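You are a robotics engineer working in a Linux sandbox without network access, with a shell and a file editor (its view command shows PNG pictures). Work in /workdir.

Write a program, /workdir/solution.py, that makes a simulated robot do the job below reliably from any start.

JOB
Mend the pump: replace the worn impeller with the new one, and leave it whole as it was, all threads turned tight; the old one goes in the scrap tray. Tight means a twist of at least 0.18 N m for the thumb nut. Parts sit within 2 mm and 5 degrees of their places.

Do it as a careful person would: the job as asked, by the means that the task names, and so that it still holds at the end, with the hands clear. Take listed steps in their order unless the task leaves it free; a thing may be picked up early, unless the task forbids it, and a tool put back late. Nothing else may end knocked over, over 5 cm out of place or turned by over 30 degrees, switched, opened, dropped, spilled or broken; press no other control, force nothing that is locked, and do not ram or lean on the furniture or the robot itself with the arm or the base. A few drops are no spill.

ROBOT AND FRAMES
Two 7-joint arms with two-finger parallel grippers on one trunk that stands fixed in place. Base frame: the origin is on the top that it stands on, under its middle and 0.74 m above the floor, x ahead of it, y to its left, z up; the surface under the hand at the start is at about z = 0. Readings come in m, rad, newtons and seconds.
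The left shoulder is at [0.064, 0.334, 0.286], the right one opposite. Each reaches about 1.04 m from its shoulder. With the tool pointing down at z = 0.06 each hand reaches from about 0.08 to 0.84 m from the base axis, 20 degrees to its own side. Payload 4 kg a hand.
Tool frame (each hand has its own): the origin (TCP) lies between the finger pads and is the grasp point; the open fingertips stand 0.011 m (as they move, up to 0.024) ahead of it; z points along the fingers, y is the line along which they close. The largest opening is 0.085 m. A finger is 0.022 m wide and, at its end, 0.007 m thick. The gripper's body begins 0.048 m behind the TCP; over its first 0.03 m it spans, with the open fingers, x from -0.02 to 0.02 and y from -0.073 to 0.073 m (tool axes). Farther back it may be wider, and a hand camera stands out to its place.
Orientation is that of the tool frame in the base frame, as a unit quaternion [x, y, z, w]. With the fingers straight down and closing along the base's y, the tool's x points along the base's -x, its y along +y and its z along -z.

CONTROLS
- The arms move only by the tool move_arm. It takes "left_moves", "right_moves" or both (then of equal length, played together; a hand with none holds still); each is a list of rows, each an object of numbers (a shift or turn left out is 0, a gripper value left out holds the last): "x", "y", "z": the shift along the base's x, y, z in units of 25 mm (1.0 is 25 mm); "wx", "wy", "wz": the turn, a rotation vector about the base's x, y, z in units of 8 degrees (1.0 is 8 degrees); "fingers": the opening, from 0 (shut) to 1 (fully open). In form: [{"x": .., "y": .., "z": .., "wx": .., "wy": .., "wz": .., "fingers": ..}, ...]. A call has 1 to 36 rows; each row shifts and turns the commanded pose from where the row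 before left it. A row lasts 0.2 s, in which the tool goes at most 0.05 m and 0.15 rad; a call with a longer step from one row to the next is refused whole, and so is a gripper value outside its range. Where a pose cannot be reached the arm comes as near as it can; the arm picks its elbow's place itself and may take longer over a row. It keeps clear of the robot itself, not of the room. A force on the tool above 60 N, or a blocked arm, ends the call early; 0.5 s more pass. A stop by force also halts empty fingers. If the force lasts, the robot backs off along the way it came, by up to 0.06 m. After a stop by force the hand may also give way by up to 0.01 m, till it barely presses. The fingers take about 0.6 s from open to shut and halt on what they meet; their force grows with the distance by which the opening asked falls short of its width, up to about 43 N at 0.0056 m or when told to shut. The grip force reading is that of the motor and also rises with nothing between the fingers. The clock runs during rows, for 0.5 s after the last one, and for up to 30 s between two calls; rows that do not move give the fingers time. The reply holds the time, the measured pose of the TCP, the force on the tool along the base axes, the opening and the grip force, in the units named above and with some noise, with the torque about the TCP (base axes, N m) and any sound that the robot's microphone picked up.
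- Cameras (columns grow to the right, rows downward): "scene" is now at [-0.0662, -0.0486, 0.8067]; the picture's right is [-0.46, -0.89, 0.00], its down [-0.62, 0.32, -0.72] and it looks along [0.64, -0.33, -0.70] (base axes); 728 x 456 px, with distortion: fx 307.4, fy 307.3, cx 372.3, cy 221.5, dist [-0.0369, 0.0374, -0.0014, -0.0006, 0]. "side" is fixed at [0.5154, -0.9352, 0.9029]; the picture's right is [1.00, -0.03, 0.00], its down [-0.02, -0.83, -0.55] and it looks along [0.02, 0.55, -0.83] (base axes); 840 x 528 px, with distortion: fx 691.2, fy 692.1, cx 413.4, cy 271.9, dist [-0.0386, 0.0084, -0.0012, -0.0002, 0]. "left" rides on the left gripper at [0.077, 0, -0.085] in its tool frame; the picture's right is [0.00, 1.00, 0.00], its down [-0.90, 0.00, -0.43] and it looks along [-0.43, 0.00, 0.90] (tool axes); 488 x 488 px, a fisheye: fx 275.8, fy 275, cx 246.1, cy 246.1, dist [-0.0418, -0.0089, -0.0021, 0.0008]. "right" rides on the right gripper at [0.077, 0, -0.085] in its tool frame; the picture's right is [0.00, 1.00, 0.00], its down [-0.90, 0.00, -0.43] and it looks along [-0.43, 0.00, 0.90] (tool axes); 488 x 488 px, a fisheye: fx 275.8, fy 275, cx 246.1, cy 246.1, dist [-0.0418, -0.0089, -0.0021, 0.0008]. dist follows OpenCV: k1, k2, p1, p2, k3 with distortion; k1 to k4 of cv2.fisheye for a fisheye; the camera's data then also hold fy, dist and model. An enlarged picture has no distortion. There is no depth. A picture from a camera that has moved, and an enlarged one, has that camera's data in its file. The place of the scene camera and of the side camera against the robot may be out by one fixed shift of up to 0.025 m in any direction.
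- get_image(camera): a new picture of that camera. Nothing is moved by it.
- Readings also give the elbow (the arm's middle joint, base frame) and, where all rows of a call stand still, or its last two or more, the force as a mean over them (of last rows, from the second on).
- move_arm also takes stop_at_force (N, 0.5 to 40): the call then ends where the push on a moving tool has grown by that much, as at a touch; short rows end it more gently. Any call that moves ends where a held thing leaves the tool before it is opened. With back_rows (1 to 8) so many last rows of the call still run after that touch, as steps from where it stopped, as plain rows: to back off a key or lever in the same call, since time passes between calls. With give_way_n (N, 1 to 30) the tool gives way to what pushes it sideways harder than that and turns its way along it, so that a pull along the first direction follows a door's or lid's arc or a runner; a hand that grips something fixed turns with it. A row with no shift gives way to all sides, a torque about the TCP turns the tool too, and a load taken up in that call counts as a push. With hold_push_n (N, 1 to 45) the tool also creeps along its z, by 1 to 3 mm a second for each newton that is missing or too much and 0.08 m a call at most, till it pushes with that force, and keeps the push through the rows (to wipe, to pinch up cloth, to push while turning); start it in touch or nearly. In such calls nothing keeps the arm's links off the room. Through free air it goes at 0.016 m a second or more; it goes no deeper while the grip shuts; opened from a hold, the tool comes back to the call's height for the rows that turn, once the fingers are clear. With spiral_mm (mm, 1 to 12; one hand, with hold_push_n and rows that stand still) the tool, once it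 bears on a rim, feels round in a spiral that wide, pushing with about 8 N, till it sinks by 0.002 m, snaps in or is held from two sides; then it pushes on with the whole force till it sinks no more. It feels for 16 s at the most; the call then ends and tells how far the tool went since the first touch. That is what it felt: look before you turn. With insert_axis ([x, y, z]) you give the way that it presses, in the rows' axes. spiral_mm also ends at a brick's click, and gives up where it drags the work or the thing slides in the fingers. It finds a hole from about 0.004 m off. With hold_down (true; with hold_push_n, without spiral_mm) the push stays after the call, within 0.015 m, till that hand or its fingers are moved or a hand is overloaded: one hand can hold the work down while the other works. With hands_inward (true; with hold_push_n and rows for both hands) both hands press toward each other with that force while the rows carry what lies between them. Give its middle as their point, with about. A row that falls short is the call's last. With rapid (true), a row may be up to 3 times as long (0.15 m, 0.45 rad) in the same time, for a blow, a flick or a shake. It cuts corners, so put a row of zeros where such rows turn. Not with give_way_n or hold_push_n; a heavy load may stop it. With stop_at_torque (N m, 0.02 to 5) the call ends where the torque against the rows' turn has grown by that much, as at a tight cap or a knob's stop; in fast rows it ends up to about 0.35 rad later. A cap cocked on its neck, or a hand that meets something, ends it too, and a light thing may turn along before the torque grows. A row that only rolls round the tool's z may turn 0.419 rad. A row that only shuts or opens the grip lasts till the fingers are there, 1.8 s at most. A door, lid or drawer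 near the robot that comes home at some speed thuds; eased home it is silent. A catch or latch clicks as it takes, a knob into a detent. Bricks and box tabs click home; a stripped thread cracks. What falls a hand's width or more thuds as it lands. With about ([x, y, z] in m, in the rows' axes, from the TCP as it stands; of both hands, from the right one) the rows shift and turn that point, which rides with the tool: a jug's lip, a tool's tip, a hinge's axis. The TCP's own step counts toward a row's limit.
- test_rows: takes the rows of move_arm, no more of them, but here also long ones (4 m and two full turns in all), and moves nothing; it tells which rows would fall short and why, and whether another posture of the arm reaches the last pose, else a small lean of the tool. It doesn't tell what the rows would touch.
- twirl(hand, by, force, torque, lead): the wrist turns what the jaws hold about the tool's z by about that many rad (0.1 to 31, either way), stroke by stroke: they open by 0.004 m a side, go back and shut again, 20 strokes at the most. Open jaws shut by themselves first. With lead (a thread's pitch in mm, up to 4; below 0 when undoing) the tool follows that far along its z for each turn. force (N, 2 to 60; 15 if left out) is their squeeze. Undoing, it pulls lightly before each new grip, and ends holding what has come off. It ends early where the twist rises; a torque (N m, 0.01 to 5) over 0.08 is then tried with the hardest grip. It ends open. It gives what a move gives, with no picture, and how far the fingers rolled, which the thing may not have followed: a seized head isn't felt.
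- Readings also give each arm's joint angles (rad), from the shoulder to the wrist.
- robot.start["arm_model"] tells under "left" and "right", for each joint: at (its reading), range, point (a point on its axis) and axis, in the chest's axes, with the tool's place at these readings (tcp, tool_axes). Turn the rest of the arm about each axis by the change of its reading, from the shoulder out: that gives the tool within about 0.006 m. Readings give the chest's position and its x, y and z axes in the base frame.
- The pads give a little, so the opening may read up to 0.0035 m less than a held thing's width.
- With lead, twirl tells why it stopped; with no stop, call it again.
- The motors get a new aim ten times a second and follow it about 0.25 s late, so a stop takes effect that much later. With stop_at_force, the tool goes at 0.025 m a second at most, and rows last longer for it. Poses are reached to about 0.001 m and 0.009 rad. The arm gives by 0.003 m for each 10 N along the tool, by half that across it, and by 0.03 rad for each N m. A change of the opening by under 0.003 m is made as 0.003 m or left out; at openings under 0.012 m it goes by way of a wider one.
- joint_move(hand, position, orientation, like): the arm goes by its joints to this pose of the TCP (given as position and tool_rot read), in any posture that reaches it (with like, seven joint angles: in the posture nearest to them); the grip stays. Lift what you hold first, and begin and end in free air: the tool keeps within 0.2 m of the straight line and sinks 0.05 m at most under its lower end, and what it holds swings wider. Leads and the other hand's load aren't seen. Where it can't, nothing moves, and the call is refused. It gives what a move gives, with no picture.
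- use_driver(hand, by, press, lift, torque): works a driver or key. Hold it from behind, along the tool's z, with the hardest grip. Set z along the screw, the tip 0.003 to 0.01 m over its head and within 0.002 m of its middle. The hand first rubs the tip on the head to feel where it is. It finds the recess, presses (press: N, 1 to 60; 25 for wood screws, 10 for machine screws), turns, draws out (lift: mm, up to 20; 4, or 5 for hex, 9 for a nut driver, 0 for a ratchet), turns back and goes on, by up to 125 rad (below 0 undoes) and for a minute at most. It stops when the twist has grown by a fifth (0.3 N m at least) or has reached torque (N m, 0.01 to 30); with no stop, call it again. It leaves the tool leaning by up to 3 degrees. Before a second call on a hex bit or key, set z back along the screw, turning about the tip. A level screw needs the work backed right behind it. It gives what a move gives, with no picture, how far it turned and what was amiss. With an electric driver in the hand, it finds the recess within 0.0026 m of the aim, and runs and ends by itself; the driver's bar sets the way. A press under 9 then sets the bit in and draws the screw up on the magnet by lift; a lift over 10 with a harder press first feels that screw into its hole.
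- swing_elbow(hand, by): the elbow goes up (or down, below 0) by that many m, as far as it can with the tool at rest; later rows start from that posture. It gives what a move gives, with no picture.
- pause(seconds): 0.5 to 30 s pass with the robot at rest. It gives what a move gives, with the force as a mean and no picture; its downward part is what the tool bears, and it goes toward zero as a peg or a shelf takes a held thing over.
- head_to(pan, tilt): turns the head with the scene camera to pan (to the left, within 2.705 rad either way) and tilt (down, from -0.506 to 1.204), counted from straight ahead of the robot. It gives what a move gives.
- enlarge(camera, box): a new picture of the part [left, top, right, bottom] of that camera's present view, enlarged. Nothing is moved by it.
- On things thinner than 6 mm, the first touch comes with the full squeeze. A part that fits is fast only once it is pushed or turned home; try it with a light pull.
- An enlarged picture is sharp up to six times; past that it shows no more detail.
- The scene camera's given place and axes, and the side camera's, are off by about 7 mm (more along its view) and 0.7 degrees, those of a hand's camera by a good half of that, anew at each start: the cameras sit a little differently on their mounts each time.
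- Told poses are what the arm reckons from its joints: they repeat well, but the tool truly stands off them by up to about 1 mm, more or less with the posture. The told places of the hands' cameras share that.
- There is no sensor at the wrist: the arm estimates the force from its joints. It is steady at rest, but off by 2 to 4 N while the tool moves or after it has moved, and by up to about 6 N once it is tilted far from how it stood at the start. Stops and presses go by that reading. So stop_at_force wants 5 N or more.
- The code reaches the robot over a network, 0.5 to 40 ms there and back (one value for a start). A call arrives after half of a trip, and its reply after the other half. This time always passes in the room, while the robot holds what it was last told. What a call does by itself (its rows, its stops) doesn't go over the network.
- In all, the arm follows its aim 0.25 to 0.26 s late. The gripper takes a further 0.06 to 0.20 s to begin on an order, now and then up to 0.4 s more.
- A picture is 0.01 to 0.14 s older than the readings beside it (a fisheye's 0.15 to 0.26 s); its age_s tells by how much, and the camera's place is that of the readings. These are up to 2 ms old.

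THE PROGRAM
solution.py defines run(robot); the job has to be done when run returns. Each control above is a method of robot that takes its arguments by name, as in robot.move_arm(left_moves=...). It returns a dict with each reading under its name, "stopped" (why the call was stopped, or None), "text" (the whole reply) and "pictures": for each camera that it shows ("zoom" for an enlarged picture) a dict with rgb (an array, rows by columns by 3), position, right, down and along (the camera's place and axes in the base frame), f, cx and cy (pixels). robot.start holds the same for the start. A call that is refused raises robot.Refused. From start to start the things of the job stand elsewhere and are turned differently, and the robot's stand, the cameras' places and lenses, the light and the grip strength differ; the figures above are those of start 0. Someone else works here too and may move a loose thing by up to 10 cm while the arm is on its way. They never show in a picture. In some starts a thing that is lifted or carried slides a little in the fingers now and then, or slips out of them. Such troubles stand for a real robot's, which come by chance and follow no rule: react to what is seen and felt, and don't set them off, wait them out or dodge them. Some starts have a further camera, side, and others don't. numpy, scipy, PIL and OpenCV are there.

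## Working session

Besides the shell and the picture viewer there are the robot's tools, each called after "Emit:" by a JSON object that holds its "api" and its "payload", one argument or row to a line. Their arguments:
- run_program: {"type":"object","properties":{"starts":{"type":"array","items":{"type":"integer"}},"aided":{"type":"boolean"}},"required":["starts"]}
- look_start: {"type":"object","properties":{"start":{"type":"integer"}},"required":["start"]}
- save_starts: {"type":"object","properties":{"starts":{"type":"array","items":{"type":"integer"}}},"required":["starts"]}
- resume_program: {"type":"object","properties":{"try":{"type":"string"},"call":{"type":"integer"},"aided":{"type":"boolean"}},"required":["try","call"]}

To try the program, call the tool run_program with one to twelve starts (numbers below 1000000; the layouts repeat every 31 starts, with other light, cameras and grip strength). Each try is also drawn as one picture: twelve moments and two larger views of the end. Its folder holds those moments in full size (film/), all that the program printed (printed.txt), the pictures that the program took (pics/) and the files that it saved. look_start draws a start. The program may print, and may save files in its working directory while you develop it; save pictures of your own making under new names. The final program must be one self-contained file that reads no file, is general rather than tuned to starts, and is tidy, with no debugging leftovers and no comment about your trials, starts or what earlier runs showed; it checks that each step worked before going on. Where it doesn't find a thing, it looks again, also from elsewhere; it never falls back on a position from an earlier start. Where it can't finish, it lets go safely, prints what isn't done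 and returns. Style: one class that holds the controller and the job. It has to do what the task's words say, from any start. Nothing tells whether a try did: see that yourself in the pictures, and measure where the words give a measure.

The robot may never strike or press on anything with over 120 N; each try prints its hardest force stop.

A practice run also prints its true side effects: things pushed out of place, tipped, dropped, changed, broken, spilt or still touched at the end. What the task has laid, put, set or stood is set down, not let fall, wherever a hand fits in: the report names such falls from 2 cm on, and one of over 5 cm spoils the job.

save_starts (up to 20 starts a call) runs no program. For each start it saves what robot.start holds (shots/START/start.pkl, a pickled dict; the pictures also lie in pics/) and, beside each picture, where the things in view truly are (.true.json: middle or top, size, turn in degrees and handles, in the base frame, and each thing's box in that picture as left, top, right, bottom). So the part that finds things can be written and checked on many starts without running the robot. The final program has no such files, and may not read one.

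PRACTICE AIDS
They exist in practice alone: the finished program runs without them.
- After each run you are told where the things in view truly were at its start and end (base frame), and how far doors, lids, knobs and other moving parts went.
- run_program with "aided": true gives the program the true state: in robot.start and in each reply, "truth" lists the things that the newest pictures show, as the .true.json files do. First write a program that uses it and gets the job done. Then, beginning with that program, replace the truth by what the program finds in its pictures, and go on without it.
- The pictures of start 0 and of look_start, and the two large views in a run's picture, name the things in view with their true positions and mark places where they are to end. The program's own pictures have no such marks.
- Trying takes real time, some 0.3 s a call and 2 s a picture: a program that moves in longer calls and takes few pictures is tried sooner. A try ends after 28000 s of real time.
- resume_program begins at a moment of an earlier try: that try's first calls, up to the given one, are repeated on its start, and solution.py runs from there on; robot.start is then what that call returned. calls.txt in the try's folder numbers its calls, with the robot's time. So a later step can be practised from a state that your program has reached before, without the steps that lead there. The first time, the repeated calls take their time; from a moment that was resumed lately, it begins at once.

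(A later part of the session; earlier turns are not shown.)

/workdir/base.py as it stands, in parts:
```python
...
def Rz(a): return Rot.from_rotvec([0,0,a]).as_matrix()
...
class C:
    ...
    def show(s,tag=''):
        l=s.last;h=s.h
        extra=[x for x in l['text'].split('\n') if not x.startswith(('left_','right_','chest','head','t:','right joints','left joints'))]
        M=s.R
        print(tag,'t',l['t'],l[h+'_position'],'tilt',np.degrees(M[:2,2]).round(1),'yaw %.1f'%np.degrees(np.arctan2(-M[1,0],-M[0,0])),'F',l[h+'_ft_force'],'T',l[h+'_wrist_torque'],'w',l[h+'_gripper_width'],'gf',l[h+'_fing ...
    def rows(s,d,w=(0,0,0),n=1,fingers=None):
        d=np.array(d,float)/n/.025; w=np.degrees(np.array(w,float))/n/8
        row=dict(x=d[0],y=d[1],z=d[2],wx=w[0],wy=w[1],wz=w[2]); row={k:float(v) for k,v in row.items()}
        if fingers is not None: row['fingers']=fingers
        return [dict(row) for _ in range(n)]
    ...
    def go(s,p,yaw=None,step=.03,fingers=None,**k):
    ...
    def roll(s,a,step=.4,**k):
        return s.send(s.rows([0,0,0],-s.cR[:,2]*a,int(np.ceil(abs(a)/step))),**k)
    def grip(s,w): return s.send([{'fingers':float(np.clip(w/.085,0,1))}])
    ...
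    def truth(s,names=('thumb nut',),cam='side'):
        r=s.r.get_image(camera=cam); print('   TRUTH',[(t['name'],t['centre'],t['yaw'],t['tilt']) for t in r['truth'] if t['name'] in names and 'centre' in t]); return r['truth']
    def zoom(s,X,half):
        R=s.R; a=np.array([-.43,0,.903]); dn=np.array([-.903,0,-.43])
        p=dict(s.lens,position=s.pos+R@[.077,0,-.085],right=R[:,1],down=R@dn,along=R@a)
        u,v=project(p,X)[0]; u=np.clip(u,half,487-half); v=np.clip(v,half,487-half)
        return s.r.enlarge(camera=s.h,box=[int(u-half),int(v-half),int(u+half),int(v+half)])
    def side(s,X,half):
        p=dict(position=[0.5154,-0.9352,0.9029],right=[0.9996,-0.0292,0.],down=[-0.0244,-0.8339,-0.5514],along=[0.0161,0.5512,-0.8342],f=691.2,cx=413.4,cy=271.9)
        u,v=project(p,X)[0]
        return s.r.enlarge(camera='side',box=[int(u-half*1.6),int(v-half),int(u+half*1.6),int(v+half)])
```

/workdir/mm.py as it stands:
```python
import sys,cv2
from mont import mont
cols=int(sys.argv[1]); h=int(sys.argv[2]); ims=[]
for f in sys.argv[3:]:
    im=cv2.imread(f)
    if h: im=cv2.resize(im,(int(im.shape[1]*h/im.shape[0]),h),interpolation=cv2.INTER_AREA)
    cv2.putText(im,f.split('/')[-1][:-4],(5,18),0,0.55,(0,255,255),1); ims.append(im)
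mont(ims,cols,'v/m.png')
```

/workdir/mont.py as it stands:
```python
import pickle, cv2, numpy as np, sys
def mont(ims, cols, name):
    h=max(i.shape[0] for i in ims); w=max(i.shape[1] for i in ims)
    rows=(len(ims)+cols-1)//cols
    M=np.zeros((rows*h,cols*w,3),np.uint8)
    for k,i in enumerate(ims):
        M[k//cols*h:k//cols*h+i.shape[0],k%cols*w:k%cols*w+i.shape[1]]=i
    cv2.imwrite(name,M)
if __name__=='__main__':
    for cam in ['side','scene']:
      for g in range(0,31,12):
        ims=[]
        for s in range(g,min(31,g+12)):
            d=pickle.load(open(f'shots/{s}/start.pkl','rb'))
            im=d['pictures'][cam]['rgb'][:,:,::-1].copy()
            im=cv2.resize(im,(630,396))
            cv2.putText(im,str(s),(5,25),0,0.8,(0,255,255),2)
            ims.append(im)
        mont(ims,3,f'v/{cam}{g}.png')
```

Emit:
{"api": "resume_program", "payload": {
  "try": "005_start0",
  "call": 44,
  "aided": true
}}

```text
start 0: the program ran to its end; ended at 439 s after 94 calls; force stops 0; side effects: none; picture: runs/008_start0/film.png
truly, at the start (base frame, m): pump gasket middle [0.523, -0.453, 0.074], turned -45.0 degrees; pump housing middle [0.534, -0.442, 0.107], turned -45.0 degrees; new impeller middle [0.598, -0.39, 0.013], turned 108.0 degrees; thumb nut middle [0.478, -0.427, 0.116], turned -45.0 degrees; thumb nut middle [0.549, -0.498, 0.116], turned -45.0 degrees; scrap tray top [0.692, -0.515, 0.004], turned -46.0 degrees; scrap tray middle [0.692, -0.515, 0.013], turned -46.0 degrees; pump leaflet middle [0.777, -0.359, 0.133], turned -45.0 degrees
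truly, at the end (base frame, m): pump gasket middle [0.523, -0.453, 0.074], turned -45.0 degrees; pump housing middle [0.425, -0.508, 0.032], turned -45.0 degrees; new impeller middle [0.598, -0.39, 0.013], turned 108.0 degrees; thumb nut middle [0.423, -0.354, 0.007], turned 135.0 degrees; thumb nut middle [0.374, -0.403, 0.007], turned -70.0 degrees; worn impeller middle [0.523, -0.453, 0.093], turned -45.0 degrees; scrap tray top [0.692, -0.515, 0.004], turned -46.0 degrees; scrap tray middle [0.692, -0.515, 0.013], turned -46.0 degrees; pump leaflet middle [0.777, -0.359, 0.133], turned -45.0 degrees
-0.09, -0.4, 0.07] w 0.0357 gf 0.1 j7 -1.283  
turned 6.32 t 386.0 [0.5486, -0.4975, 0.1438] tilt [-0.   0.2] yaw -87.9 F [-0.9, 3.6, 3.8] T [-0.23, -0.3, -0.02] w 0.0255 gf 42.6 j7 1.29  
back t 391.1 [0.5487, -0.4981, 0.1425] tilt [0.2 0.1] yaw 49.5 F [-0.5, 2.1, 1.0] T [-0.33, -0.21, -0.05] w 0.0364 gf 0.1 j7 -1.285  
turned 6.94 t 395.7 [0.5487, -0.4976, 0.1439] tilt [-0.   0.2] yaw -87.4 F [-2.5, 1.6, 1.3] T [0.02, -0.44, 0.04] w 0.0255 gf 42.8 j7 1.295  
back t 400.9 [0.5484, -0.4977, 0.1441] tilt [ 0.  -0.1] yaw 49.7 F [-0.4, 0.3, -0.2] T [0.05, -0.26, 0.05] w 0.0364 gf 0.2 j7 -1.257  
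turned 7.55 t 405.5 [0.5486, -0.4976, 0.1445] tilt [0.1 0.1] yaw -89.4 F [-1.7, 1.8, 2.7] T [-0.17, -0.21, -0.02] w 0.0258 gf 42.5 j7 1.232  
   TRUTH [('thumb nut', [0.423, -0.354, 0.007], 135.0, 0), ('thumb nut', [0.548, -0.498, 0.122], 154.0, 0)]
up t 407.3 [0.5483, -0.4977, 0.1739] tilt [0.1 0.1] yaw -89.7 F [-1.2, 0.4, -1.1] T [0.0, -0.33, -0.1] w 0.0258 gf 42.8 j7 1.258  
   TRUTH [('thumb nut', [0.423, -0.354, 0.007], 135.0, 0), ('thumb nut', [0.548, -0.498, 0.151], 154.0, 0)]
nut down t 416.8 [0.3742, -0.4034, 0.0291] tilt [-0.   0.1] yaw 46.1 F [-2.1, -1.3, 1.5] T [0.3, -0.45, 0.07] w 0.0258 gf 43.0 j7 -0.92 stopped in row 8 (right hand): the force on the tool changed by as muc 
   TRUTH [('thumb nut', [0.423, -0.354, 0.007], 135.0, 0), ('thumb nut', [0.374, -0.403, 0.007], -70.0, 0)]
at housing t 423.3 [0.5229, -0.4525, 0.1422] tilt [-0.1 -0.1] yaw 44.5 F [-1.6, 1.6, 0.9] T [-0.05, -0.32, 0.12] w 0.0394 gf 0.0 j7 -1.381  
grip t 424.4 [0.523, -0.4524, 0.1425] tilt [-0.1 -0.1] yaw 44.5 F [-1.0, 1.3, 1.7] T [-0.03, -0.23, 0.12] w 0.0279 gf 43.3 j7 -1.381  
lift t 427.1 [0.5232, -0.4527, 0.1531] tilt [ 0.  -0.1] yaw 44.5 F [-1.2, 1.2, -1.4] T [-0.07, -0.26, -0.06] w 0.0279 gf 43.0 j7 -1.393  
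lift t 430.1 [0.5229, -0.4527, 0.2091] tilt [ 0.  -0.1] yaw 44.5 F [-0.3, 0.8, -2.7] T [-0.06, -0.11, -0.08] w 0.0279 gf 43.1 j7 -1.457  
   TRUTH [('pump gasket', [0.523, -0.453, 0.074], -45.0, 0), ('pump housing', [0.534, -0.441, 0.168], -45.0, 0), ('worn impeller', [0.523, -0.453, 0.093], -45.0, 0)]
housing down t 434.8 [0.414, -0.52, 0.0735] tilt [-0.1 -0.1] yaw 44.5 F [-0.8, 1.3, 2.0] T [-0.04, -0.25, 0.12] w 0.0279 gf 42.6 j7 -0.979 stopped in row 5 (right hand): the force on the tool changed by as muc 
   TRUTH [('pump gasket', [0.523, -0.453, 0.074], -45.0, 0), ('pump housing', [0.425, -0.508, 0.032], -45.0, 0), ('worn impeller', [0.523, -0.453, 0.093], -45.0, 0)]
```

```bash
cd /workdir; d=$(ls -d runs/* | tail -1); ls $d/pics/*.png | tail -8; cut -c1-190 $d/printed.txt | head -20; tail -1 $d/calls.txt
```

```text
runs/008_start0/pics/141_side.png
runs/008_start0/pics/144_zoom.png
runs/008_start0/pics/149_side.png
runs/008_start0/pics/150_right.png
runs/008_start0/pics/151_zoom.png
runs/008_start0/pics/157_side.png
runs/008_start0/pics/159_zoom.png
runs/008_start0/pics/160_zoom.png
 t 280.1 [0.4237, -0.3532, 0.1799] tilt [ 0.  -0.1] yaw 45.8 F [-0.8, 0.3, -0.2] T [0.06, -0.32, 0.11] w 0.0258 gf 42.7 j7 -1.312  
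nut down t 283.9 [0.4239, -0.3541, 0.0291] tilt [0. 0.] yaw 45.8 F [-2.6, 1.4, -0.3] T [-0.27, -0.43, 0.16] w 0.0258 gf 42.7 j7 -1.187 stopped in row 8 (right hand): the force on the tool ch
 t 288.5 [0.5485, -0.4983, 0.1997] tilt [-0.2  0.1] yaw 45.8 F [-2.6, 1.1, -2.4] T [-0.2, -0.48, 0.06] w 0.0394 gf 0.1 j7 -1.41  
wound t 290.1 [0.5486, -0.4979, 0.2] tilt [ 0.2 -0. ] yaw -22.1 F [-2.6, 1.3, -0.2] T [-0.15, -0.42, 0.14] w 0.0394 gf 0.1 j7 -2.417  
at nut 2 t 292.0 [0.5484, -0.4978, 0.1366] tilt [ 0.1 -0.1] yaw -22.0 F [-1.5, -0.2, 0.3] T [0.15, -0.28, 0.07] w 0.0394 gf 0.0 j7 -2.37  
turned 0.79 t 297.6 [0.5489, -0.4971, 0.1378] tilt [ 0.2 -0.2] yaw -97.3 F [-1.8, 4.9, 0.9] T [-0.22, -0.41, -0.02] w 0.0255 gf 43.0 j7 1.065  
back t 302.8 [0.5485, -0.498, 0.1381] tilt [0.2 0.1] yaw 52.7 F [-2.3, 1.8, -0.4] T [-0.22, -0.46, -0.02] w 0.0364 gf 0.1 j7 -1.218  
turned 1.40 t 307.5 [0.5489, -0.4969, 0.1389] tilt [ 0.3 -0.2] yaw -88.5 F [0.6, 3.0, 3.0] T [-0.09, -0.37, 0.01] w 0.0255 gf 42.6 j7 1.258  
back t 312.6 [0.5487, -0.4977, 0.1378] tilt [ 0.2 -0.1] yaw 50.1 F [0.0, 1.7, 0.7] T [-0.23, -0.15, 0.0] w 0.0364 gf 0.1 j7 -1.234  
turned 2.01 t 317.0 [0.5489, -0.4974, 0.1389] tilt [ 0.2 -0.4] yaw -90.0 F [-2.3, 2.5, 1.4] T [-0.33, -0.52, -0.05] w 0.0255 gf 43.2 j7 1.218  
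back t 322.1 [0.5488, -0.4981, 0.1387] tilt [ 0.2 -0.1] yaw 51.0 F [-0.1, 2.0, 0.5] T [-0.15, -0.05, 0.13] w 0.0364 gf 0.0 j7 -1.251  
turned 2.62 t 326.7 [0.5489, -0.4973, 0.1396] tilt [ 0.4 -0.2] yaw -88.4 F [-1.6, 3.6, 0.5] T [-0.06, -0.58, -0.08] w 0.0258 gf 42.4 j7 1.274  
back t 331.9 [0.5482, -0.4978, 0.1397] tilt [ 0.2 -0.1] yaw 49.0 F [0.3, 1.5, -0.5] T [-0.13, -0.13, 0.04] w 0.0357 gf 0.1 j7 -1.264  
turned 3.24 t 336.5 [0.549, -0.4972, 0.1407] tilt [ 0.6 -0.1] yaw -89.5 F [0.2, 4.6, 1.1] T [-0.16, -0.4, -0.02] w 0.0255 gf 42.8 j7 1.241  
back t 341.6 [0.549, -0.4982, 0.1396] tilt [ 0.  -0.1] yaw 49.8 F [-0.9, 1.6, -0.5] T [-0.27, -0.18, 0.03] w 0.0364 gf 0.1 j7 -1.244  
turned 3.85 t 346.2 [0.5489, -0.4969, 0.1409] tilt [ 0.3 -0.3] yaw -89.8 F [-1.1, 4.3, 0.1] T [-0.15, -0.51, -0.08] w 0.0255 gf 42.2 j7 1.22  
back t 351.5 [0.5488, -0.4976, 0.1406] tilt [0.3 0.1] yaw 50.8 F [-0.3, 1.0, -0.4] T [0.07, -0.17, -0.05] w 0.0364 gf 0.1 j7 -1.255  
turned 4.46 t 356.1 [0.549, -0.4976, 0.1417] tilt [0.2 0. ] yaw -88.2 F [-0.9, 1.4, 1.3] T [-0.09, -0.29, 0.02] w 0.0258 gf 42.5 j7 1.285  
back t 361.4 [0.5485, -0.4978, 0.1412] tilt [0.2 0.1] yaw 49.1 F [0.0, 0.9, 0.0] T [0.02, -0.08, 0.04] w 0.0357 gf 0.0 j7 -1.285  
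turned 5.08 t 366.0 [0.549, -0.4974, 0.1423] tilt [ 0.5 -0.3] yaw -88.1 F [-0.2, 2.5, 0.5] T [-0.06, -0.36, 0.07] w 0.0252 gf 43.0 j7 1.279  
138 439.1 s enlarge
```

```bash
cd /workdir; d=runs/008_start0/pics; python3 mm.py 3 488 $d/144_zoom.png $d/150_right.png $d/159_zoom.png  $d/151_zoom.png $d/160_zoom.png; python3 - <<'E'
import cv2,numpy as np
d='/workdir/runs/008_start0/pics/'
a=np.hstack([cv2.imread(d+f) for f in ['144_zoom.png','150_right.png','159_zoom.png']])
b=np.hstack([cv2.resize(cv2.imread(d+f),(732,458)) for f in ['151_zoom.png','160_zoom.png']])
cv2.imwrite('/workdir/v/m.png',np.vstack([a,b]))
E
```

```text
(no output)
```

View /workdir/v/m.png

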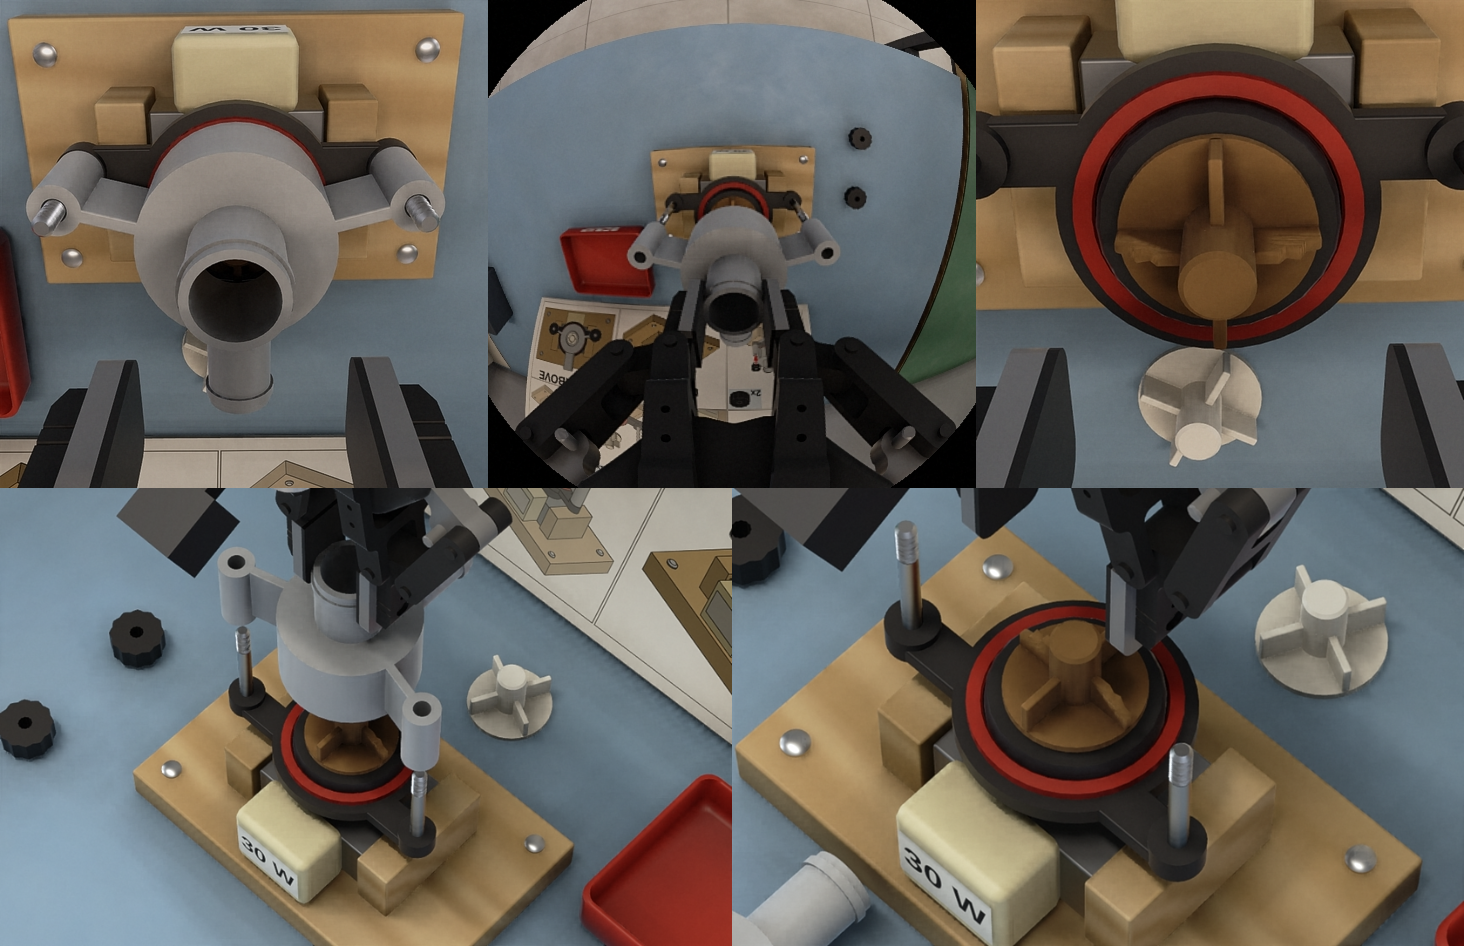

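```bash
cd /workdir; cat base.py > solution.py; cat >> solution.py <<'E'
P0=np.array([.5230,-.4530,0])
def W(x,y,z): return P0+Rz(-np.pi/4)@[x,y,z]
IMP=('worn impeller','new impeller','pump gasket')
def run(robot):
    c=C(robot)
    c.grip(.03)
    c.go(W(0,0,.135),np.pi/4,step=.01); c.go(W(0,0,.11),step=.002,stop_at_force=5); c.show('touch vanes')
    c.go(c.cp+[0,0,.002]); c.grip(0); c.show('grip')
    c.zoom(W(0,0,.095),60)
    for i in range(5):
        c.go(c.cp+[0,0,.002],step=.001,stop_at_force=40); c.show('pull')
    c.go(W(0,0,.17),step=.005); c.show('up'); c.truth(IMP)
    c.zoom(c.pos-[0,0,.025],60)
    c.go(W(0,.03,.17)); c.zoom(W(0,0,.09),45); c.side(W(0,0,.09),40)
    T=np.array([.692,-.515,0])
    c.go(T+[0,0,.17],-np.pi/4); c.go(T+[0,0,.06]); c.go(T+[0,0,.02],step=.002,stop_at_force=5); c.show('in tray')
    c.grip(.03); c.go(T+[0,0,.19]); c.truth(IMP)
    c.go(W(0,.07,.17),np.pi/4); c.zoom(W(0,0,.09),45)
    N=np.array([.598,-.39,0])
    c.go(N+[0,0,.17],-np.pi/4); c.go(N+[0,0,.08]); c.zoom(N,50)
    c.go(N+[0,0,.05]); c.go(N+[0,0,.03],step=.002,stop_at_force=5); c.show('touch vanes')
    c.go(c.cp+[0,0,.002]); c.grip(0); c.show('grip'); c.side(N+[0,0,.05],80)
    c.go(N+[0,0,.17]); c.zoom(c.pos-[0,0,.025],60); c.truth(IMP)
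E
```

```text
(no output)
```

Emit:
{"api": "resume_program", "payload": {
  "try": "008_start0",
  "call": 136,
  "aided": true
}}

```text
start 0: the program ran to its end; ended at 461 s after 19 calls; force stops 0; side effects: pump worn is still touched; picture: runs/009_start0/film.png
truly, at the start (base frame, m): pump gasket middle [0.523, -0.453, 0.074], turned -45.0 degrees; pump housing middle [0.534, -0.442, 0.107], turned -45.0 degrees; new impeller middle [0.598, -0.39, 0.013], turned 108.0 degrees; thumb nut middle [0.478, -0.427, 0.116], turned -45.0 degrees; thumb nut middle [0.549, -0.498, 0.116], turned -45.0 degrees; scrap tray top [0.692, -0.515, 0.004], turned -46.0 degrees; scrap tray middle [0.692, -0.515, 0.013], turned -46.0 degrees; pump leaflet middle [0.777, -0.359, 0.133], turned -45.0 degrees
truly, at the end (base frame, m): pump gasket middle [0.523, -0.453, 0.074], turned -45.0 degrees; pump housing middle [0.424, -0.508, 0.032], turned -45.0 degrees; new impeller middle [0.598, -0.39, 0.013], turned 108.0 degrees; thumb nut middle [0.423, -0.354, 0.007], turned 135.0 degrees; thumb nut middle [0.374, -0.403, 0.007], turned -70.0 degrees; worn impeller middle [0.659, -0.496, 0.143], turned -135.0 degrees; scrap tray top [0.692, -0.515, 0.004], turned -46.0 degrees; scrap tray middle [0.692, -0.515, 0.013], turned -46.0 degrees; pump leaflet middle [0.777, -0.359, 0.133], turned -45.0 degrees; address label middle [0.964, -0.725, 0.075], turned -45.0 degrees; label feeder middle [0.983, -0.707, 0.038], turned -45.0 degrees; descaler box middle [0.812, -0.878, 0.021], turned 48.0 degrees
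touch vanes t 445.6 [0.5228, -0.4523, 0.1177] tilt [0. 0.] yaw 45.0 F [-0.4, 0.8, 1.0] T [0.04, -0.19, 0.06] w 0.0299 gf 0.0 j7 -1.356 stopped in row 12 (right hand): the force on the tool changed by as mu 
grip t 447.4 [0.5238, -0.4528, 0.1198] tilt [0.1 0. ] yaw 45.0 F [1.7, -1.3, -1.2] T [0.03, -0.13, -0.09] w 0.0139 gf 42.6 j7 -1.358  
pull t 448.6 [0.5238, -0.4527, 0.1198] tilt [ 0.1 -0.1] yaw 45.0 F [2.9, -3.1, -5.6] T [0.07, -0.13, -0.07] w 0.0139 gf 43.1 j7 -1.36  
pull t 449.8 [0.5238, -0.4527, 0.1198] tilt [ 0.1 -0.1] yaw 45.0 F [3.9, -3.6, -9.8] T [0.06, -0.17, -0.07] w 0.0139 gf 42.6 j7 -1.36  
pull t 450.9 [0.5238, -0.4527, 0.1198] tilt [ 0.1 -0.1] yaw 45.0 F [5.1, -4.3, -13.8] T [0.06, -0.19, -0.07] w 0.0139 gf 42.9 j7 -1.36  
pull t 452.0 [0.5237, -0.4521, 0.1283] tilt [ 0.2 -0.3] yaw 45.1 F [0.0, -1.7, 0.2] T [-0.02, -0.39, -0.22] w 0.0139 gf 43.3 j7 -1.37  ['heard: pop']
pull t 453.2 [0.5234, -0.4525, 0.1297] tilt [ 0.2 -0.2] yaw 45.0 F [-1.6, 0.8, -1.0] T [-0.07, -0.44, -0.22] w 0.0139 gf 43.2 j7 -1.37  
up t 455.5 [0.5238, -0.4532, 0.1708] tilt [ 0.  -0.1] yaw 45.0 F [-2.0, 0.6, -0.2] T [0.01, -0.37, -0.11] w 0.0139 gf 42.3 j7 -1.419  
   TRUTH [('pump gasket', [0.523, -0.453, 0.074], -45.0, 0), ('new impeller', [0.598, -0.39, 0.013], 108.0, 0), ('worn impeller', [0.522, -0.454, 0.144], -45.0, 1)]
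SHORT t 460.5 [0.6597, -0.4967, 0.1699] tilt [-0.2 -0.2] yaw -45.0 F [-1.8, 0.4, 0.2] T [-0.05, -0.33, 0.07] w 0.0139 gf 42.8 j7 -3.063  ['right hand out of reach, approached as far as the arm can: row 5 (row 5: joint 7 at its end (1 is at the shoulder); short by 0.009 m and 0.0 rad)']
```

```bash
cd /workdir; d=$(ls -d runs/* | tail -1); ls $d/pics/*zoom.png; cut -c1-190 $d/printed.txt | head -4; tail -1 $d/calls.txt; python3 mm.py 4 400 $d/pics/*zoom.png
```

```text
runs/009_start0/pics/166_zoom.png
runs/009_start0/pics/174_zoom.png
runs/009_start0/pics/176_zoom.png
runs/009_start0/pics/177_zoom.png
touch vanes t 445.6 [0.5228, -0.4523, 0.1177] tilt [0. 0.] yaw 45.0 F [-0.4, 0.8, 1.0] T [0.04, -0.19, 0.06] w 0.0299 gf 0.0 j7 -1.356 stopped in row 12 (right hand): the force on the tool c
grip t 447.4 [0.5238, -0.4528, 0.1198] tilt [0.1 0. ] yaw 45.0 F [1.7, -1.3, -1.2] T [0.03, -0.13, -0.09] w 0.0139 gf 42.6 j7 -1.358  
pull t 448.6 [0.5238, -0.4527, 0.1198] tilt [ 0.1 -0.1] yaw 45.0 F [2.9, -3.1, -5.6] T [0.07, -0.13, -0.07] w 0.0139 gf 43.1 j7 -1.36  
pull t 449.8 [0.5238, -0.4527, 0.1198] tilt [ 0.1 -0.1] yaw 45.0 F [3.9, -3.6, -9.8] T [0.06, -0.17, -0.07] w 0.0139 gf 42.6 j7 -1.36  
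155 460.5 s move_arm
```

View /workdir/v/m.png

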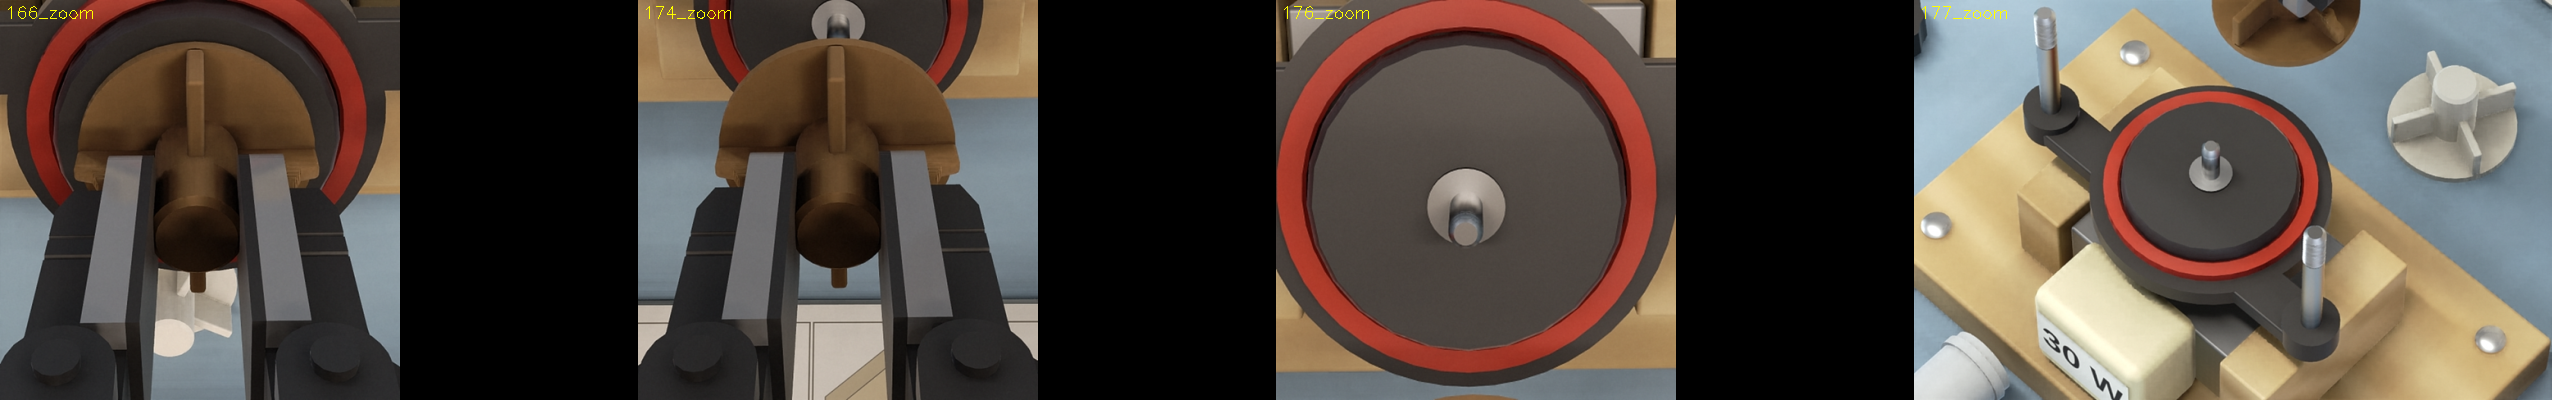

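```bash
cd /workdir; tail -8 runs/009_start0/calls.txt | tr '\n' ';'; cat base.py > solution.py; cat >> solution.py <<'E'
P0=np.array([.5230,-.4530,0])
def W(x,y,z): return P0+Rz(-np.pi/4)@[x,y,z]
IMP=('worn impeller','new impeller','pump gasket')
def run(robot):
    c=C(robot)
    T=np.array([.692,-.515,0])
    for tgt,a in [(T+[0,0,.17],-1.5),(T+[0,0,.17],0),([.78,-.61,.04],0),([.85,-.65,.04],0)]:
        r=robot.test_rows(right_moves=c.rows(np.array(tgt)-c.cp,[0,0,a],1)); print({k:v for k,v in r.items() if k!='truth'})
    c.go(T+[0,0,.17],np.pi/4); c.go(T+[0,0,.06]); c.go(T+[0,0,.02],step=.002,stop_at_force=5); c.show('in tray')
    c.grip(.03); c.go(T+[0,0,.19])
    N=np.array([.598,-.39,0])
    c.go(N+[0,0,.19],3*np.pi/4); c.go(N+[0,0,.08]); c.zoom(N,50)
    c.go(N+[0,0,.05]); c.go(N+[0,0,.03],step=.002,stop_at_force=5); c.show('touch vanes')
    c.go(c.cp+[0,0,.002]); c.grip(0); c.show('grip'); c.side(N+[0,0,.07],100)
    c.go(N+[0,0,.17]); c.go(W(0,0,.17),np.pi/4); c.zoom(c.pos-[0,0,.025],60); c.truth(IMP)
    c.go(W(0,0,.14),step=.01); c.show('over')
    c.go(W(0,0,.11),step=.002,stop_at_force=5); c.show('touch')
    for i in range(12):
        c.go(c.cp-[0,0,.0015],step=.001,stop_at_force=40); c.show('push')
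        if c.last['right_ft_force'][2]>35: break
    c.truth(IMP)
    c.go(c.cp+[0,0,.008],step=.001,stop_at_force=40); c.show('back')
    c.grip(.03); c.go(W(0,0,.2)); c.truth(IMP+('pump housing',))
E
```

```text
148 455.5 s move_arm;149 455.5 s get_image;150 455.6 s enlarge;151 456.3 s move_arm;152 456.4 s enlarge;153 456.4 s enlarge;154 458.4 s move_arm;155 460.5 s move_arm;
```

Emit:
{"api": "resume_program", "payload": {
  "try": "009_start0",
  "call": 151,
  "aided": true
}}

```text
start 0: the program ran to its end; ended at 502 s after 42 calls; force stops 0; side effects: none; picture: runs/010_start0/film.png
truly, at the start (base frame, m): pump gasket middle [0.523, -0.453, 0.074], turned -45.0 degrees; pump housing middle [0.534, -0.442, 0.107], turned -45.0 degrees; new impeller middle [0.598, -0.39, 0.013], turned 108.0 degrees; thumb nut middle [0.478, -0.427, 0.116], turned -45.0 degrees; thumb nut middle [0.549, -0.498, 0.116], turned -45.0 degrees; scrap tray top [0.692, -0.515, 0.004], turned -46.0 degrees; scrap tray middle [0.692, -0.515, 0.013], turned -46.0 degrees; pump leaflet middle [0.777, -0.359, 0.133], turned -45.0 degrees
truly, at the end (base frame, m): pump gasket middle [0.523, -0.453, 0.074], turned -45.0 degrees; pump housing middle [0.424, -0.508, 0.032], turned -45.0 degrees; new impeller middle [0.523, -0.453, 0.093], turned 16.0 degrees; thumb nut middle [0.423, -0.354, 0.007], turned 135.0 degrees; thumb nut middle [0.374, -0.403, 0.007], turned -70.0 degrees; worn impeller middle [0.69, -0.515, 0.017], turned -45.0 degrees; scrap tray top [0.692, -0.515, 0.004], turned -46.0 degrees; scrap tray middle [0.692, -0.515, 0.013], turned -46.0 degrees; pump leaflet middle [0.777, -0.359, 0.133], turned -45.0 degrees
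7], -45.0, 0)]
over t 482.8 [0.5233, -0.4529, 0.1396] tilt [-0.2  0.2] yaw 44.9 F [-0.6, 0.6, 2.2] T [0.03, -0.19, 0.14] w 0.0139 gf 42.6 j7 -1.419  
touch t 485.6 [0.5231, -0.4534, 0.1208] tilt [-0.2  0.2] yaw 44.9 F [-0.8, 1.8, 1.0] T [-0.11, -0.26, 0.14] w 0.0139 gf 42.5 j7 -1.398 stopped in row 11 (right hand): the force on the tool changed by as mu 
push t 486.6 [0.5231, -0.4535, 0.1207] tilt [-0.   0.1] yaw 44.9 F [-0.6, 1.5, 4.0] T [-0.18, -0.3, 0.14] w 0.0139 gf 42.7 j7 -1.396  
push t 487.5 [0.5233, -0.4536, 0.1207] tilt [-0.1  0.2] yaw 44.9 F [-2.0, 2.0, 6.6] T [-0.09, -0.26, 0.15] w 0.0139 gf 43.1 j7 -1.398  
push t 488.4 [0.5234, -0.4536, 0.1207] tilt [-0.   0.1] yaw 44.9 F [-1.5, 2.0, 10.3] T [-0.12, -0.21, 0.15] w 0.0139 gf 42.5 j7 -1.396  
push t 489.4 [0.5235, -0.4536, 0.1206] tilt [0.1 0.1] yaw 44.9 F [-2.2, 2.2, 12.4] T [-0.1, -0.22, 0.15] w 0.0139 gf 42.9 j7 -1.396  
push t 490.3 [0.5236, -0.4536, 0.1206] tilt [0.1 0.1] yaw 44.9 F [-3.6, 2.9, 16.4] T [-0.12, -0.22, 0.15] w 0.0139 gf 43.0 j7 -1.396  
push t 491.2 [0.5236, -0.4535, 0.1206] tilt [0.1 0.1] yaw 44.9 F [-3.9, 3.1, 18.4] T [-0.08, -0.19, 0.14] w 0.0139 gf 43.2 j7 -1.396  
push t 492.2 [0.5238, -0.4534, 0.1204] tilt [0.1 0.3] yaw 44.9 F [-5.0, 3.5, 22.4] T [-0.07, -0.14, 0.15] w 0.0139 gf 43.4 j7 -1.396  
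push t 493.1 [0.5239, -0.4533, 0.1204] tilt [0.1 0.3] yaw 44.9 F [-6.1, 4.2, 26.4] T [-0.07, -0.1, 0.14] w 0.0139 gf 42.9 j7 -1.396  
push t 494.0 [0.5239, -0.4533, 0.1204] tilt [0.1 0.3] yaw 44.9 F [-6.7, 3.9, 28.3] T [0.0, -0.09, 0.14] w 0.0139 gf 42.8 j7 -1.396  
push t 495.0 [0.5239, -0.4533, 0.12] tilt [0.2 0.3] yaw 44.9 F [-7.7, 4.7, 31.3] T [-0.07, -0.1, 0.16] w 0.0139 gf 42.6 j7 -1.393  
push t 495.9 [0.524, -0.4533, 0.1195] tilt [0.2 0.3] yaw 44.9 F [-8.2, 4.8, 32.6] T [-0.04, -0.12, 0.16] w 0.0139 gf 43.3 j7 -1.393  
push t 496.8 [0.5234, -0.4532, 0.1184] tilt [0.2 0.3] yaw 44.9 F [-7.8, 5.5, 34.9] T [-0.12, 0.05, 0.15] w 0.0139 gf 43.5 j7 -1.393  ['heard: snap']
   TRUTH [('pump gasket', [0.523, -0.453, 0.074], -45.0, 0), ('new impeller', [0.523, -0.453, 0.093], 16.0, 0), ('worn impeller', [0.69, -0.515, 0.017], -45.0, 0)]
back t 499.0 [0.5234, -0.4532, 0.1184] tilt [0.1 0.3] yaw 44.9 F [-3.6, 3.6, 18.9] T [-0.16, -0.1, 0.17] w 0.0139 gf 42.8 j7 -1.393  
   TRUTH [('pump gasket', [0.523, -0.453, 0.074], -45.0, 0), ('pump housing', [0.424, -0.508, 0.032], -45.0, 0), ('new impeller', [0.523, -0.453, 0.093], 16.0, 0), ('worn impeller', [0.69, -0.515, 0.017], -45.0, 0)]
```

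```bash
cd /workdir; d=$(ls -d runs/* | tail -1); ls $d/pics/*zoom.png; cut -c1-400 $d/printed.txt | head -4;  cut -c1-190 $d/printed.txt | sed -n 5,14p; tail -1 $d/calls.txt; python3 mm.py 3 400 $d/pics/*zoom.png
```

```text
runs/010_start0/pics/190_zoom.png
runs/010_start0/pics/195_zoom.png
runs/010_start0/pics/199_zoom.png
{'stopped': None, 'text': 'right hand would fall short: row 1 (row 1: joint 7 at its end (1 is at the shoulder); short by 0.005 m and 0.052 rad; another posture of the arm reaches the last pose)', 'right hand would fall short': 'row 1 (row 1: joint 7 at its end (1 is at the shoulder); short by 0.005 m and 0.052 rad; another posture of the arm reaches the last pose)', 'pictures': {}}
{'stopped': None, 'text': 'every row is in reach', 'every row is in reach': '', 'pictures': {}}
{'stopped': None, 'text': 'right hand would fall short: row 1 (row 1: joint 4 at its end (1 is at the shoulder); short by 0.044 m and 0.0 rad; no clear posture reaches the last pose from here; it does with the tool turned by [-0.367, -0.367, 0.0] rad about the base axes)', 'right hand would fall short': 'row 1 (row 1: joint 4 at its end (1 is at the shoulder); short by 0.044 m and 0.0 rad; no clea
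{'stopped': None, 'text': 'right hand would fall short: row 1 (row 1: joint 4 at its end (1 is at the shoulder); short by 0.134 m and 0.0 rad; no clear posture reaches the last pose from here)', 'right hand would fall short': 'row 1 (row 1: joint 4 at its end (1 is at the shoulder); short by 0.134 m and 0.0 rad; no clear posture reaches the last pose from here)', 'pictures': {}}
in tray t 462.7 [0.6915, -0.5147, 0.0437] tilt [0.1 0. ] yaw 45.0 F [-2.0, 1.1, 1.4] T [-0.09, -0.42, 0.17] w 0.0139 gf 42.6 j7 -1.634 stopped in row 12 (right hand): the force on the tool c
touch vanes t 473.6 [0.5978, -0.3908, 0.0377] tilt [ 0.1 -0. ] yaw 134.8 F [-1.0, 0.9, 1.2] T [-0.02, -0.23, 0.05] w 0.0303 gf 0.1 j7 -0.73 stopped in row 9 (right hand): the force on the to
grip t 475.5 [0.5977, -0.3907, 0.0397] tilt [ 0.1 -0. ] yaw 134.8 F [-1.0, -0.3, -0.5] T [0.16, -0.21, 0.03] w 0.0139 gf 43.0 j7 -0.73  
   TRUTH [('pump gasket', [0.523, -0.453, 0.074], -45.0, 0), ('new impeller', [0.522, -0.453, 0.143], 17.0, 0), ('worn impeller', [0.69, -0.515, 0.017], -45.0, 0)]
over t 482.8 [0.5233, -0.4529, 0.1396] tilt [-0.2  0.2] yaw 44.9 F [-0.6, 0.6, 2.2] T [0.03, -0.19, 0.14] w 0.0139 gf 42.6 j7 -1.419  
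touch t 485.6 [0.5231, -0.4534, 0.1208] tilt [-0.2  0.2] yaw 44.9 F [-0.8, 1.8, 1.0] T [-0.11, -0.26, 0.14] w 0.0139 gf 42.5 j7 -1.398 stopped in row 11 (right hand): the force on the tool c
push t 486.6 [0.5231, -0.4535, 0.1207] tilt [-0.   0.1] yaw 44.9 F [-0.6, 1.5, 4.0] T [-0.18, -0.3, 0.14] w 0.0139 gf 42.7 j7 -1.396  
push t 487.5 [0.5233, -0.4536, 0.1207] tilt [-0.1  0.2] yaw 44.9 F [-2.0, 2.0, 6.6] T [-0.09, -0.26, 0.15] w 0.0139 gf 43.1 j7 -1.398  
push t 488.4 [0.5234, -0.4536, 0.1207] tilt [-0.   0.1] yaw 44.9 F [-1.5, 2.0, 10.3] T [-0.12, -0.21, 0.15] w 0.0139 gf 42.5 j7 -1.396  
push t 489.4 [0.5235, -0.4536, 0.1206] tilt [0.1 0.1] yaw 44.9 F [-2.2, 2.2, 12.4] T [-0.1, -0.22, 0.15] w 0.0139 gf 42.9 j7 -1.396  
193 501.6 s get_image
```

View /workdir/v/m.png

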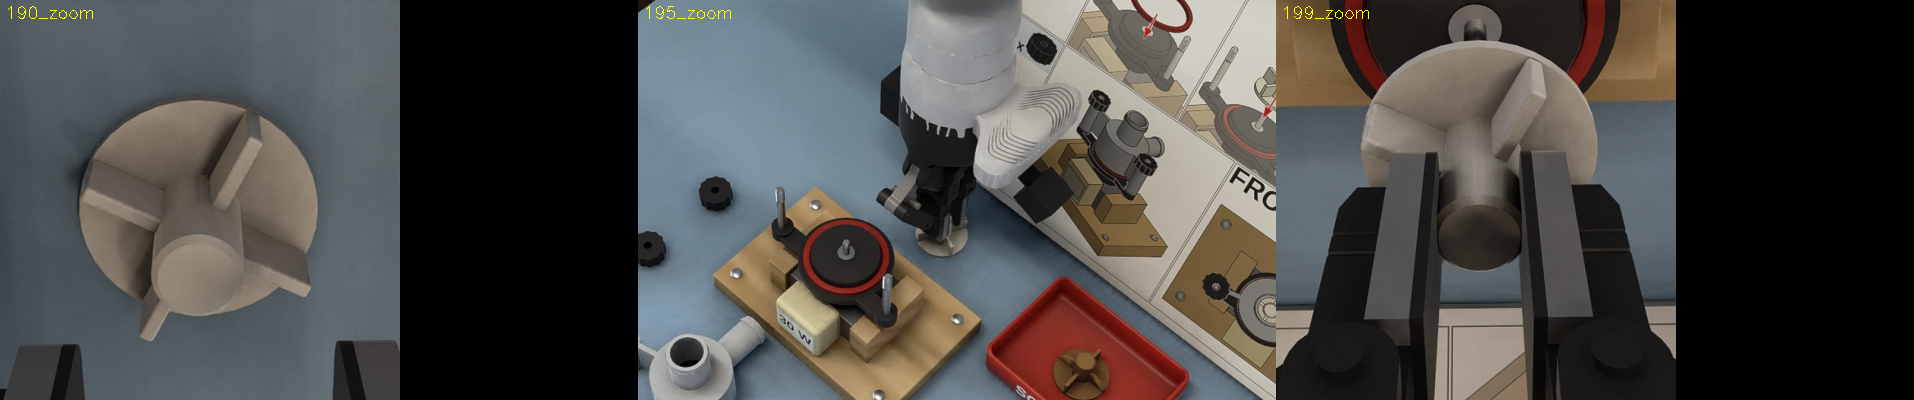

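```bash
cd /workdir; cat base.py > solution.py; cat >> solution.py <<'E'
P0=np.array([.5230,-.4530,0])
def W(x,y,z): return P0+Rz(-np.pi/4)@[x,y,z]
def run(robot):
    c=C(robot)
    H=np.array([.4135,-.5195,0])
    c.grip(.045)
    c.go(H+[0,0,.2],np.pi/4); c.go(H+[0,0,.12]); c.zoom(H+[0,0,.04],100); c.go(H+[0,0,.074],step=.01); c.grip(0); c.show('grip')
    c.go(H+[0,0,.21]); c.go(W(0,0,.21)); c.zoom(W(0,0,.14),110); c.go(W(0,0,.2))
    c.go(W(0,0,.14),step=.003,stop_at_force=6); c.show('down')
    c.go(c.cp-[0,0,.003],step=.001,stop_at_force=8); c.show('push')
    c.go(c.cp+[0,0,.003]); c.grip(.045); c.go(W(0,0,.2)); c.truth(('pump housing',))
    N=np.array([.4235,-.354,0])
    c.go(N+[0,0,.2]); c.go(N+[0,0,.08]); c.zoom(N,40); c.go(N+[0,0,.0285],step=.01); c.grip(0); c.show('grip')
    c.go(N+[0,0,.18]); S=W(-.0502,-.0135,0)
    c.go(S+[0,0,.18],np.pi*1.25); c.go(S+[0,0,.158]); c.show('over'); c.zoom(S+[0,0,.13],50)
    c.go(S+[0,0,.135],step=.002,stop_at_force=5); c.show('on'); c.truth()
    c.go(c.cp-[0,0,.001]); c.show('press')
    tot=0; z0=c.cp[2]
    for k in range(12):
        if k:
            c.grip(.036); c.roll(np.pi); c.go(S+[0,0,z0-tot/6283]); c.grip(0)
        c.roll(-np.pi); tot+=np.pi; c.show('turned %.2f'%(tot/6.283))
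        if k in (0,1,11): c.truth()
E
```

```text
(no output)
```

Emit:
{"api": "resume_program", "payload": {
  "try": "010_start0",
  "call": 192,
  "aided": true
}}

```text
start 0: the program ran to its end; ended at 632 s after 88 calls; force stops 0; side effects: pump nut0 is still touched; picture: runs/011_start0/film.png
truly, at the start (base frame, m): pump gasket middle [0.523, -0.453, 0.074], turned -45.0 degrees; pump housing middle [0.534, -0.442, 0.107], turned -45.0 degrees; new impeller middle [0.598, -0.39, 0.013], turned 108.0 degrees; thumb nut middle [0.478, -0.427, 0.116], turned -45.0 degrees; thumb nut middle [0.549, -0.498, 0.116], turned -45.0 degrees; scrap tray top [0.692, -0.515, 0.004], turned -46.0 degrees; scrap tray middle [0.692, -0.515, 0.013], turned -46.0 degrees; pump leaflet middle [0.777, -0.359, 0.133], turned -45.0 degrees
truly, at the end (base frame, m): pump gasket middle [0.522, -0.453, 0.074], turned -45.0 degrees; pump housing middle [0.535, -0.442, 0.107], turned -45.0 degrees; new impeller middle [0.523, -0.453, 0.093], turned 16.0 degrees; thumb nut middle [0.478, -0.427, 0.116], turned -52.0 degrees; thumb nut middle [0.374, -0.403, 0.007], turned -70.0 degrees; worn impeller middle [0.69, -0.515, 0.017], turned -45.0 degrees; scrap tray top [0.692, -0.515, 0.004], turned -46.0 degrees; scrap tray middle [0.692, -0.515, 0.013], turned -46.0 degrees; pump leaflet middle [0.777, -0.359, 0.133], turned -45.0 degrees
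, 0.05] w 0.0258 gf 43.4 j7 0.407  
on t 537.9 [0.4787, -0.4264, 0.144] tilt [ 0.4 -0.2] yaw -135.1 F [-1.0, 2.6, 2.3] T [-0.31, -0.35, 0.05] w 0.0258 gf 42.8 j7 0.386 stopped in row 10 (right hand): the force on the tool changed by as mu 
   TRUTH [('thumb nut', [0.478, -0.427, 0.122], -46.0, 0), ('thumb nut', [0.374, -0.403, 0.007], -70.0, 0)]
press t 538.7 [0.4787, -0.4265, 0.144] tilt [0.5 0.1] yaw -135.1 F [1.9, 2.9, 2.6] T [-0.17, -0.19, 0.06] w 0.0258 gf 42.8 j7 0.389  
turned 0.50 t 541.3 [0.4782, -0.4276, 0.1428] tilt [ 0.8 -0.2] yaw 45.0 F [1.1, -0.7, 0.0] T [0.03, -0.34, 0.07] w 0.0258 gf 42.6 j7 -1.258  
   TRUTH [('thumb nut', [0.478, -0.427, 0.121], 134.0, 0), ('thumb nut', [0.374, -0.403, 0.007], -70.0, 0)]
turned 1.00 t 549.9 [0.4796, -0.4258, 0.1413] tilt [1.1 0.1] yaw 45.0 F [1.0, 1.4, 0.8] T [0.13, -0.48, 0.07] w 0.0258 gf 43.2 j7 -1.255  
   TRUTH [('thumb nut', [0.478, -0.427, 0.121], -46.0, 0), ('thumb nut', [0.374, -0.403, 0.007], -70.0, 0)]
turned 1.50 t 558.2 [0.4794, -0.4259, 0.1411] tilt [1.2 0.1] yaw 44.8 F [2.2, 3.7, 0.5] T [-0.14, -0.1, 0.09] w 0.0258 gf 42.9 j7 -1.255  
turned 2.00 t 566.1 [0.4796, -0.4259, 0.1411] tilt [ 1.  -0.1] yaw 45.0 F [-0.2, 4.1, -0.3] T [-0.39, -0.62, -0.02] w 0.0258 gf 43.0 j7 -1.258  
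turned 2.50 t 574.3 [0.4794, -0.4259, 0.1406] tilt [ 1.1 -0. ] yaw 45.0 F [1.5, 1.0, -1.0] T [0.14, -0.52, 0.03] w 0.0258 gf 42.7 j7 -1.251  
turned 3.00 t 582.2 [0.4791, -0.4265, 0.1396] tilt [ 1.1 -0. ] yaw 44.6 F [1.1, 0.5, 0.3] T [-0.07, -0.53, 0.07] w 0.0258 gf 42.3 j7 -1.258  
turned 3.50 t 590.5 [0.4796, -0.426, 0.1387] tilt [ 1.  -0.1] yaw 44.9 F [2.1, 0.9, -1.2] T [0.21, -0.17, 0.07] w 0.0258 gf 42.6 j7 -1.255  
turned 4.00 t 599.0 [0.4793, -0.4261, 0.138] tilt [1.2 0.1] yaw 44.8 F [2.9, 1.1, 0.6] T [-0.13, -0.4, 0.02] w 0.0258 gf 43.0 j7 -1.251  
turned 4.50 t 607.7 [0.4793, -0.426, 0.1385] tilt [ 1.1 -0. ] yaw 44.8 F [1.5, 0.7, 0.4] T [-0.11, -0.53, 0.02] w 0.0258 gf 42.6 j7 -1.255  
turned 5.00 t 615.6 [0.4795, -0.4261, 0.1378] tilt [ 1.1 -0. ] yaw 44.9 F [0.5, 1.8, 0.5] T [-0.07, -0.6, -0.06] w 0.0255 gf 42.8 j7 -1.251  
turned 5.50 t 623.9 [0.4794, -0.4263, 0.1368] tilt [1.2 0.1] yaw 44.7 F [0.9, 1.4, 0.0] T [-0.02, -0.44, -0.02] w 0.0255 gf 42.7 j7 -1.251  
turned 6.00 t 632.0 [0.4793, -0.4261, 0.1369] tilt [ 1.  -0.1] yaw 45.3 F [0.1, 0.5, -0.5] T [-0.04, -0.5, 0.25] w 0.0255 gf 42.7 j7 -1.248  
   TRUTH [('thumb nut', [0.478, -0.427, 0.116], -52.0, 0), ('thumb nut', [0.374, -0.403, 0.007], -70.0, 0)]
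```

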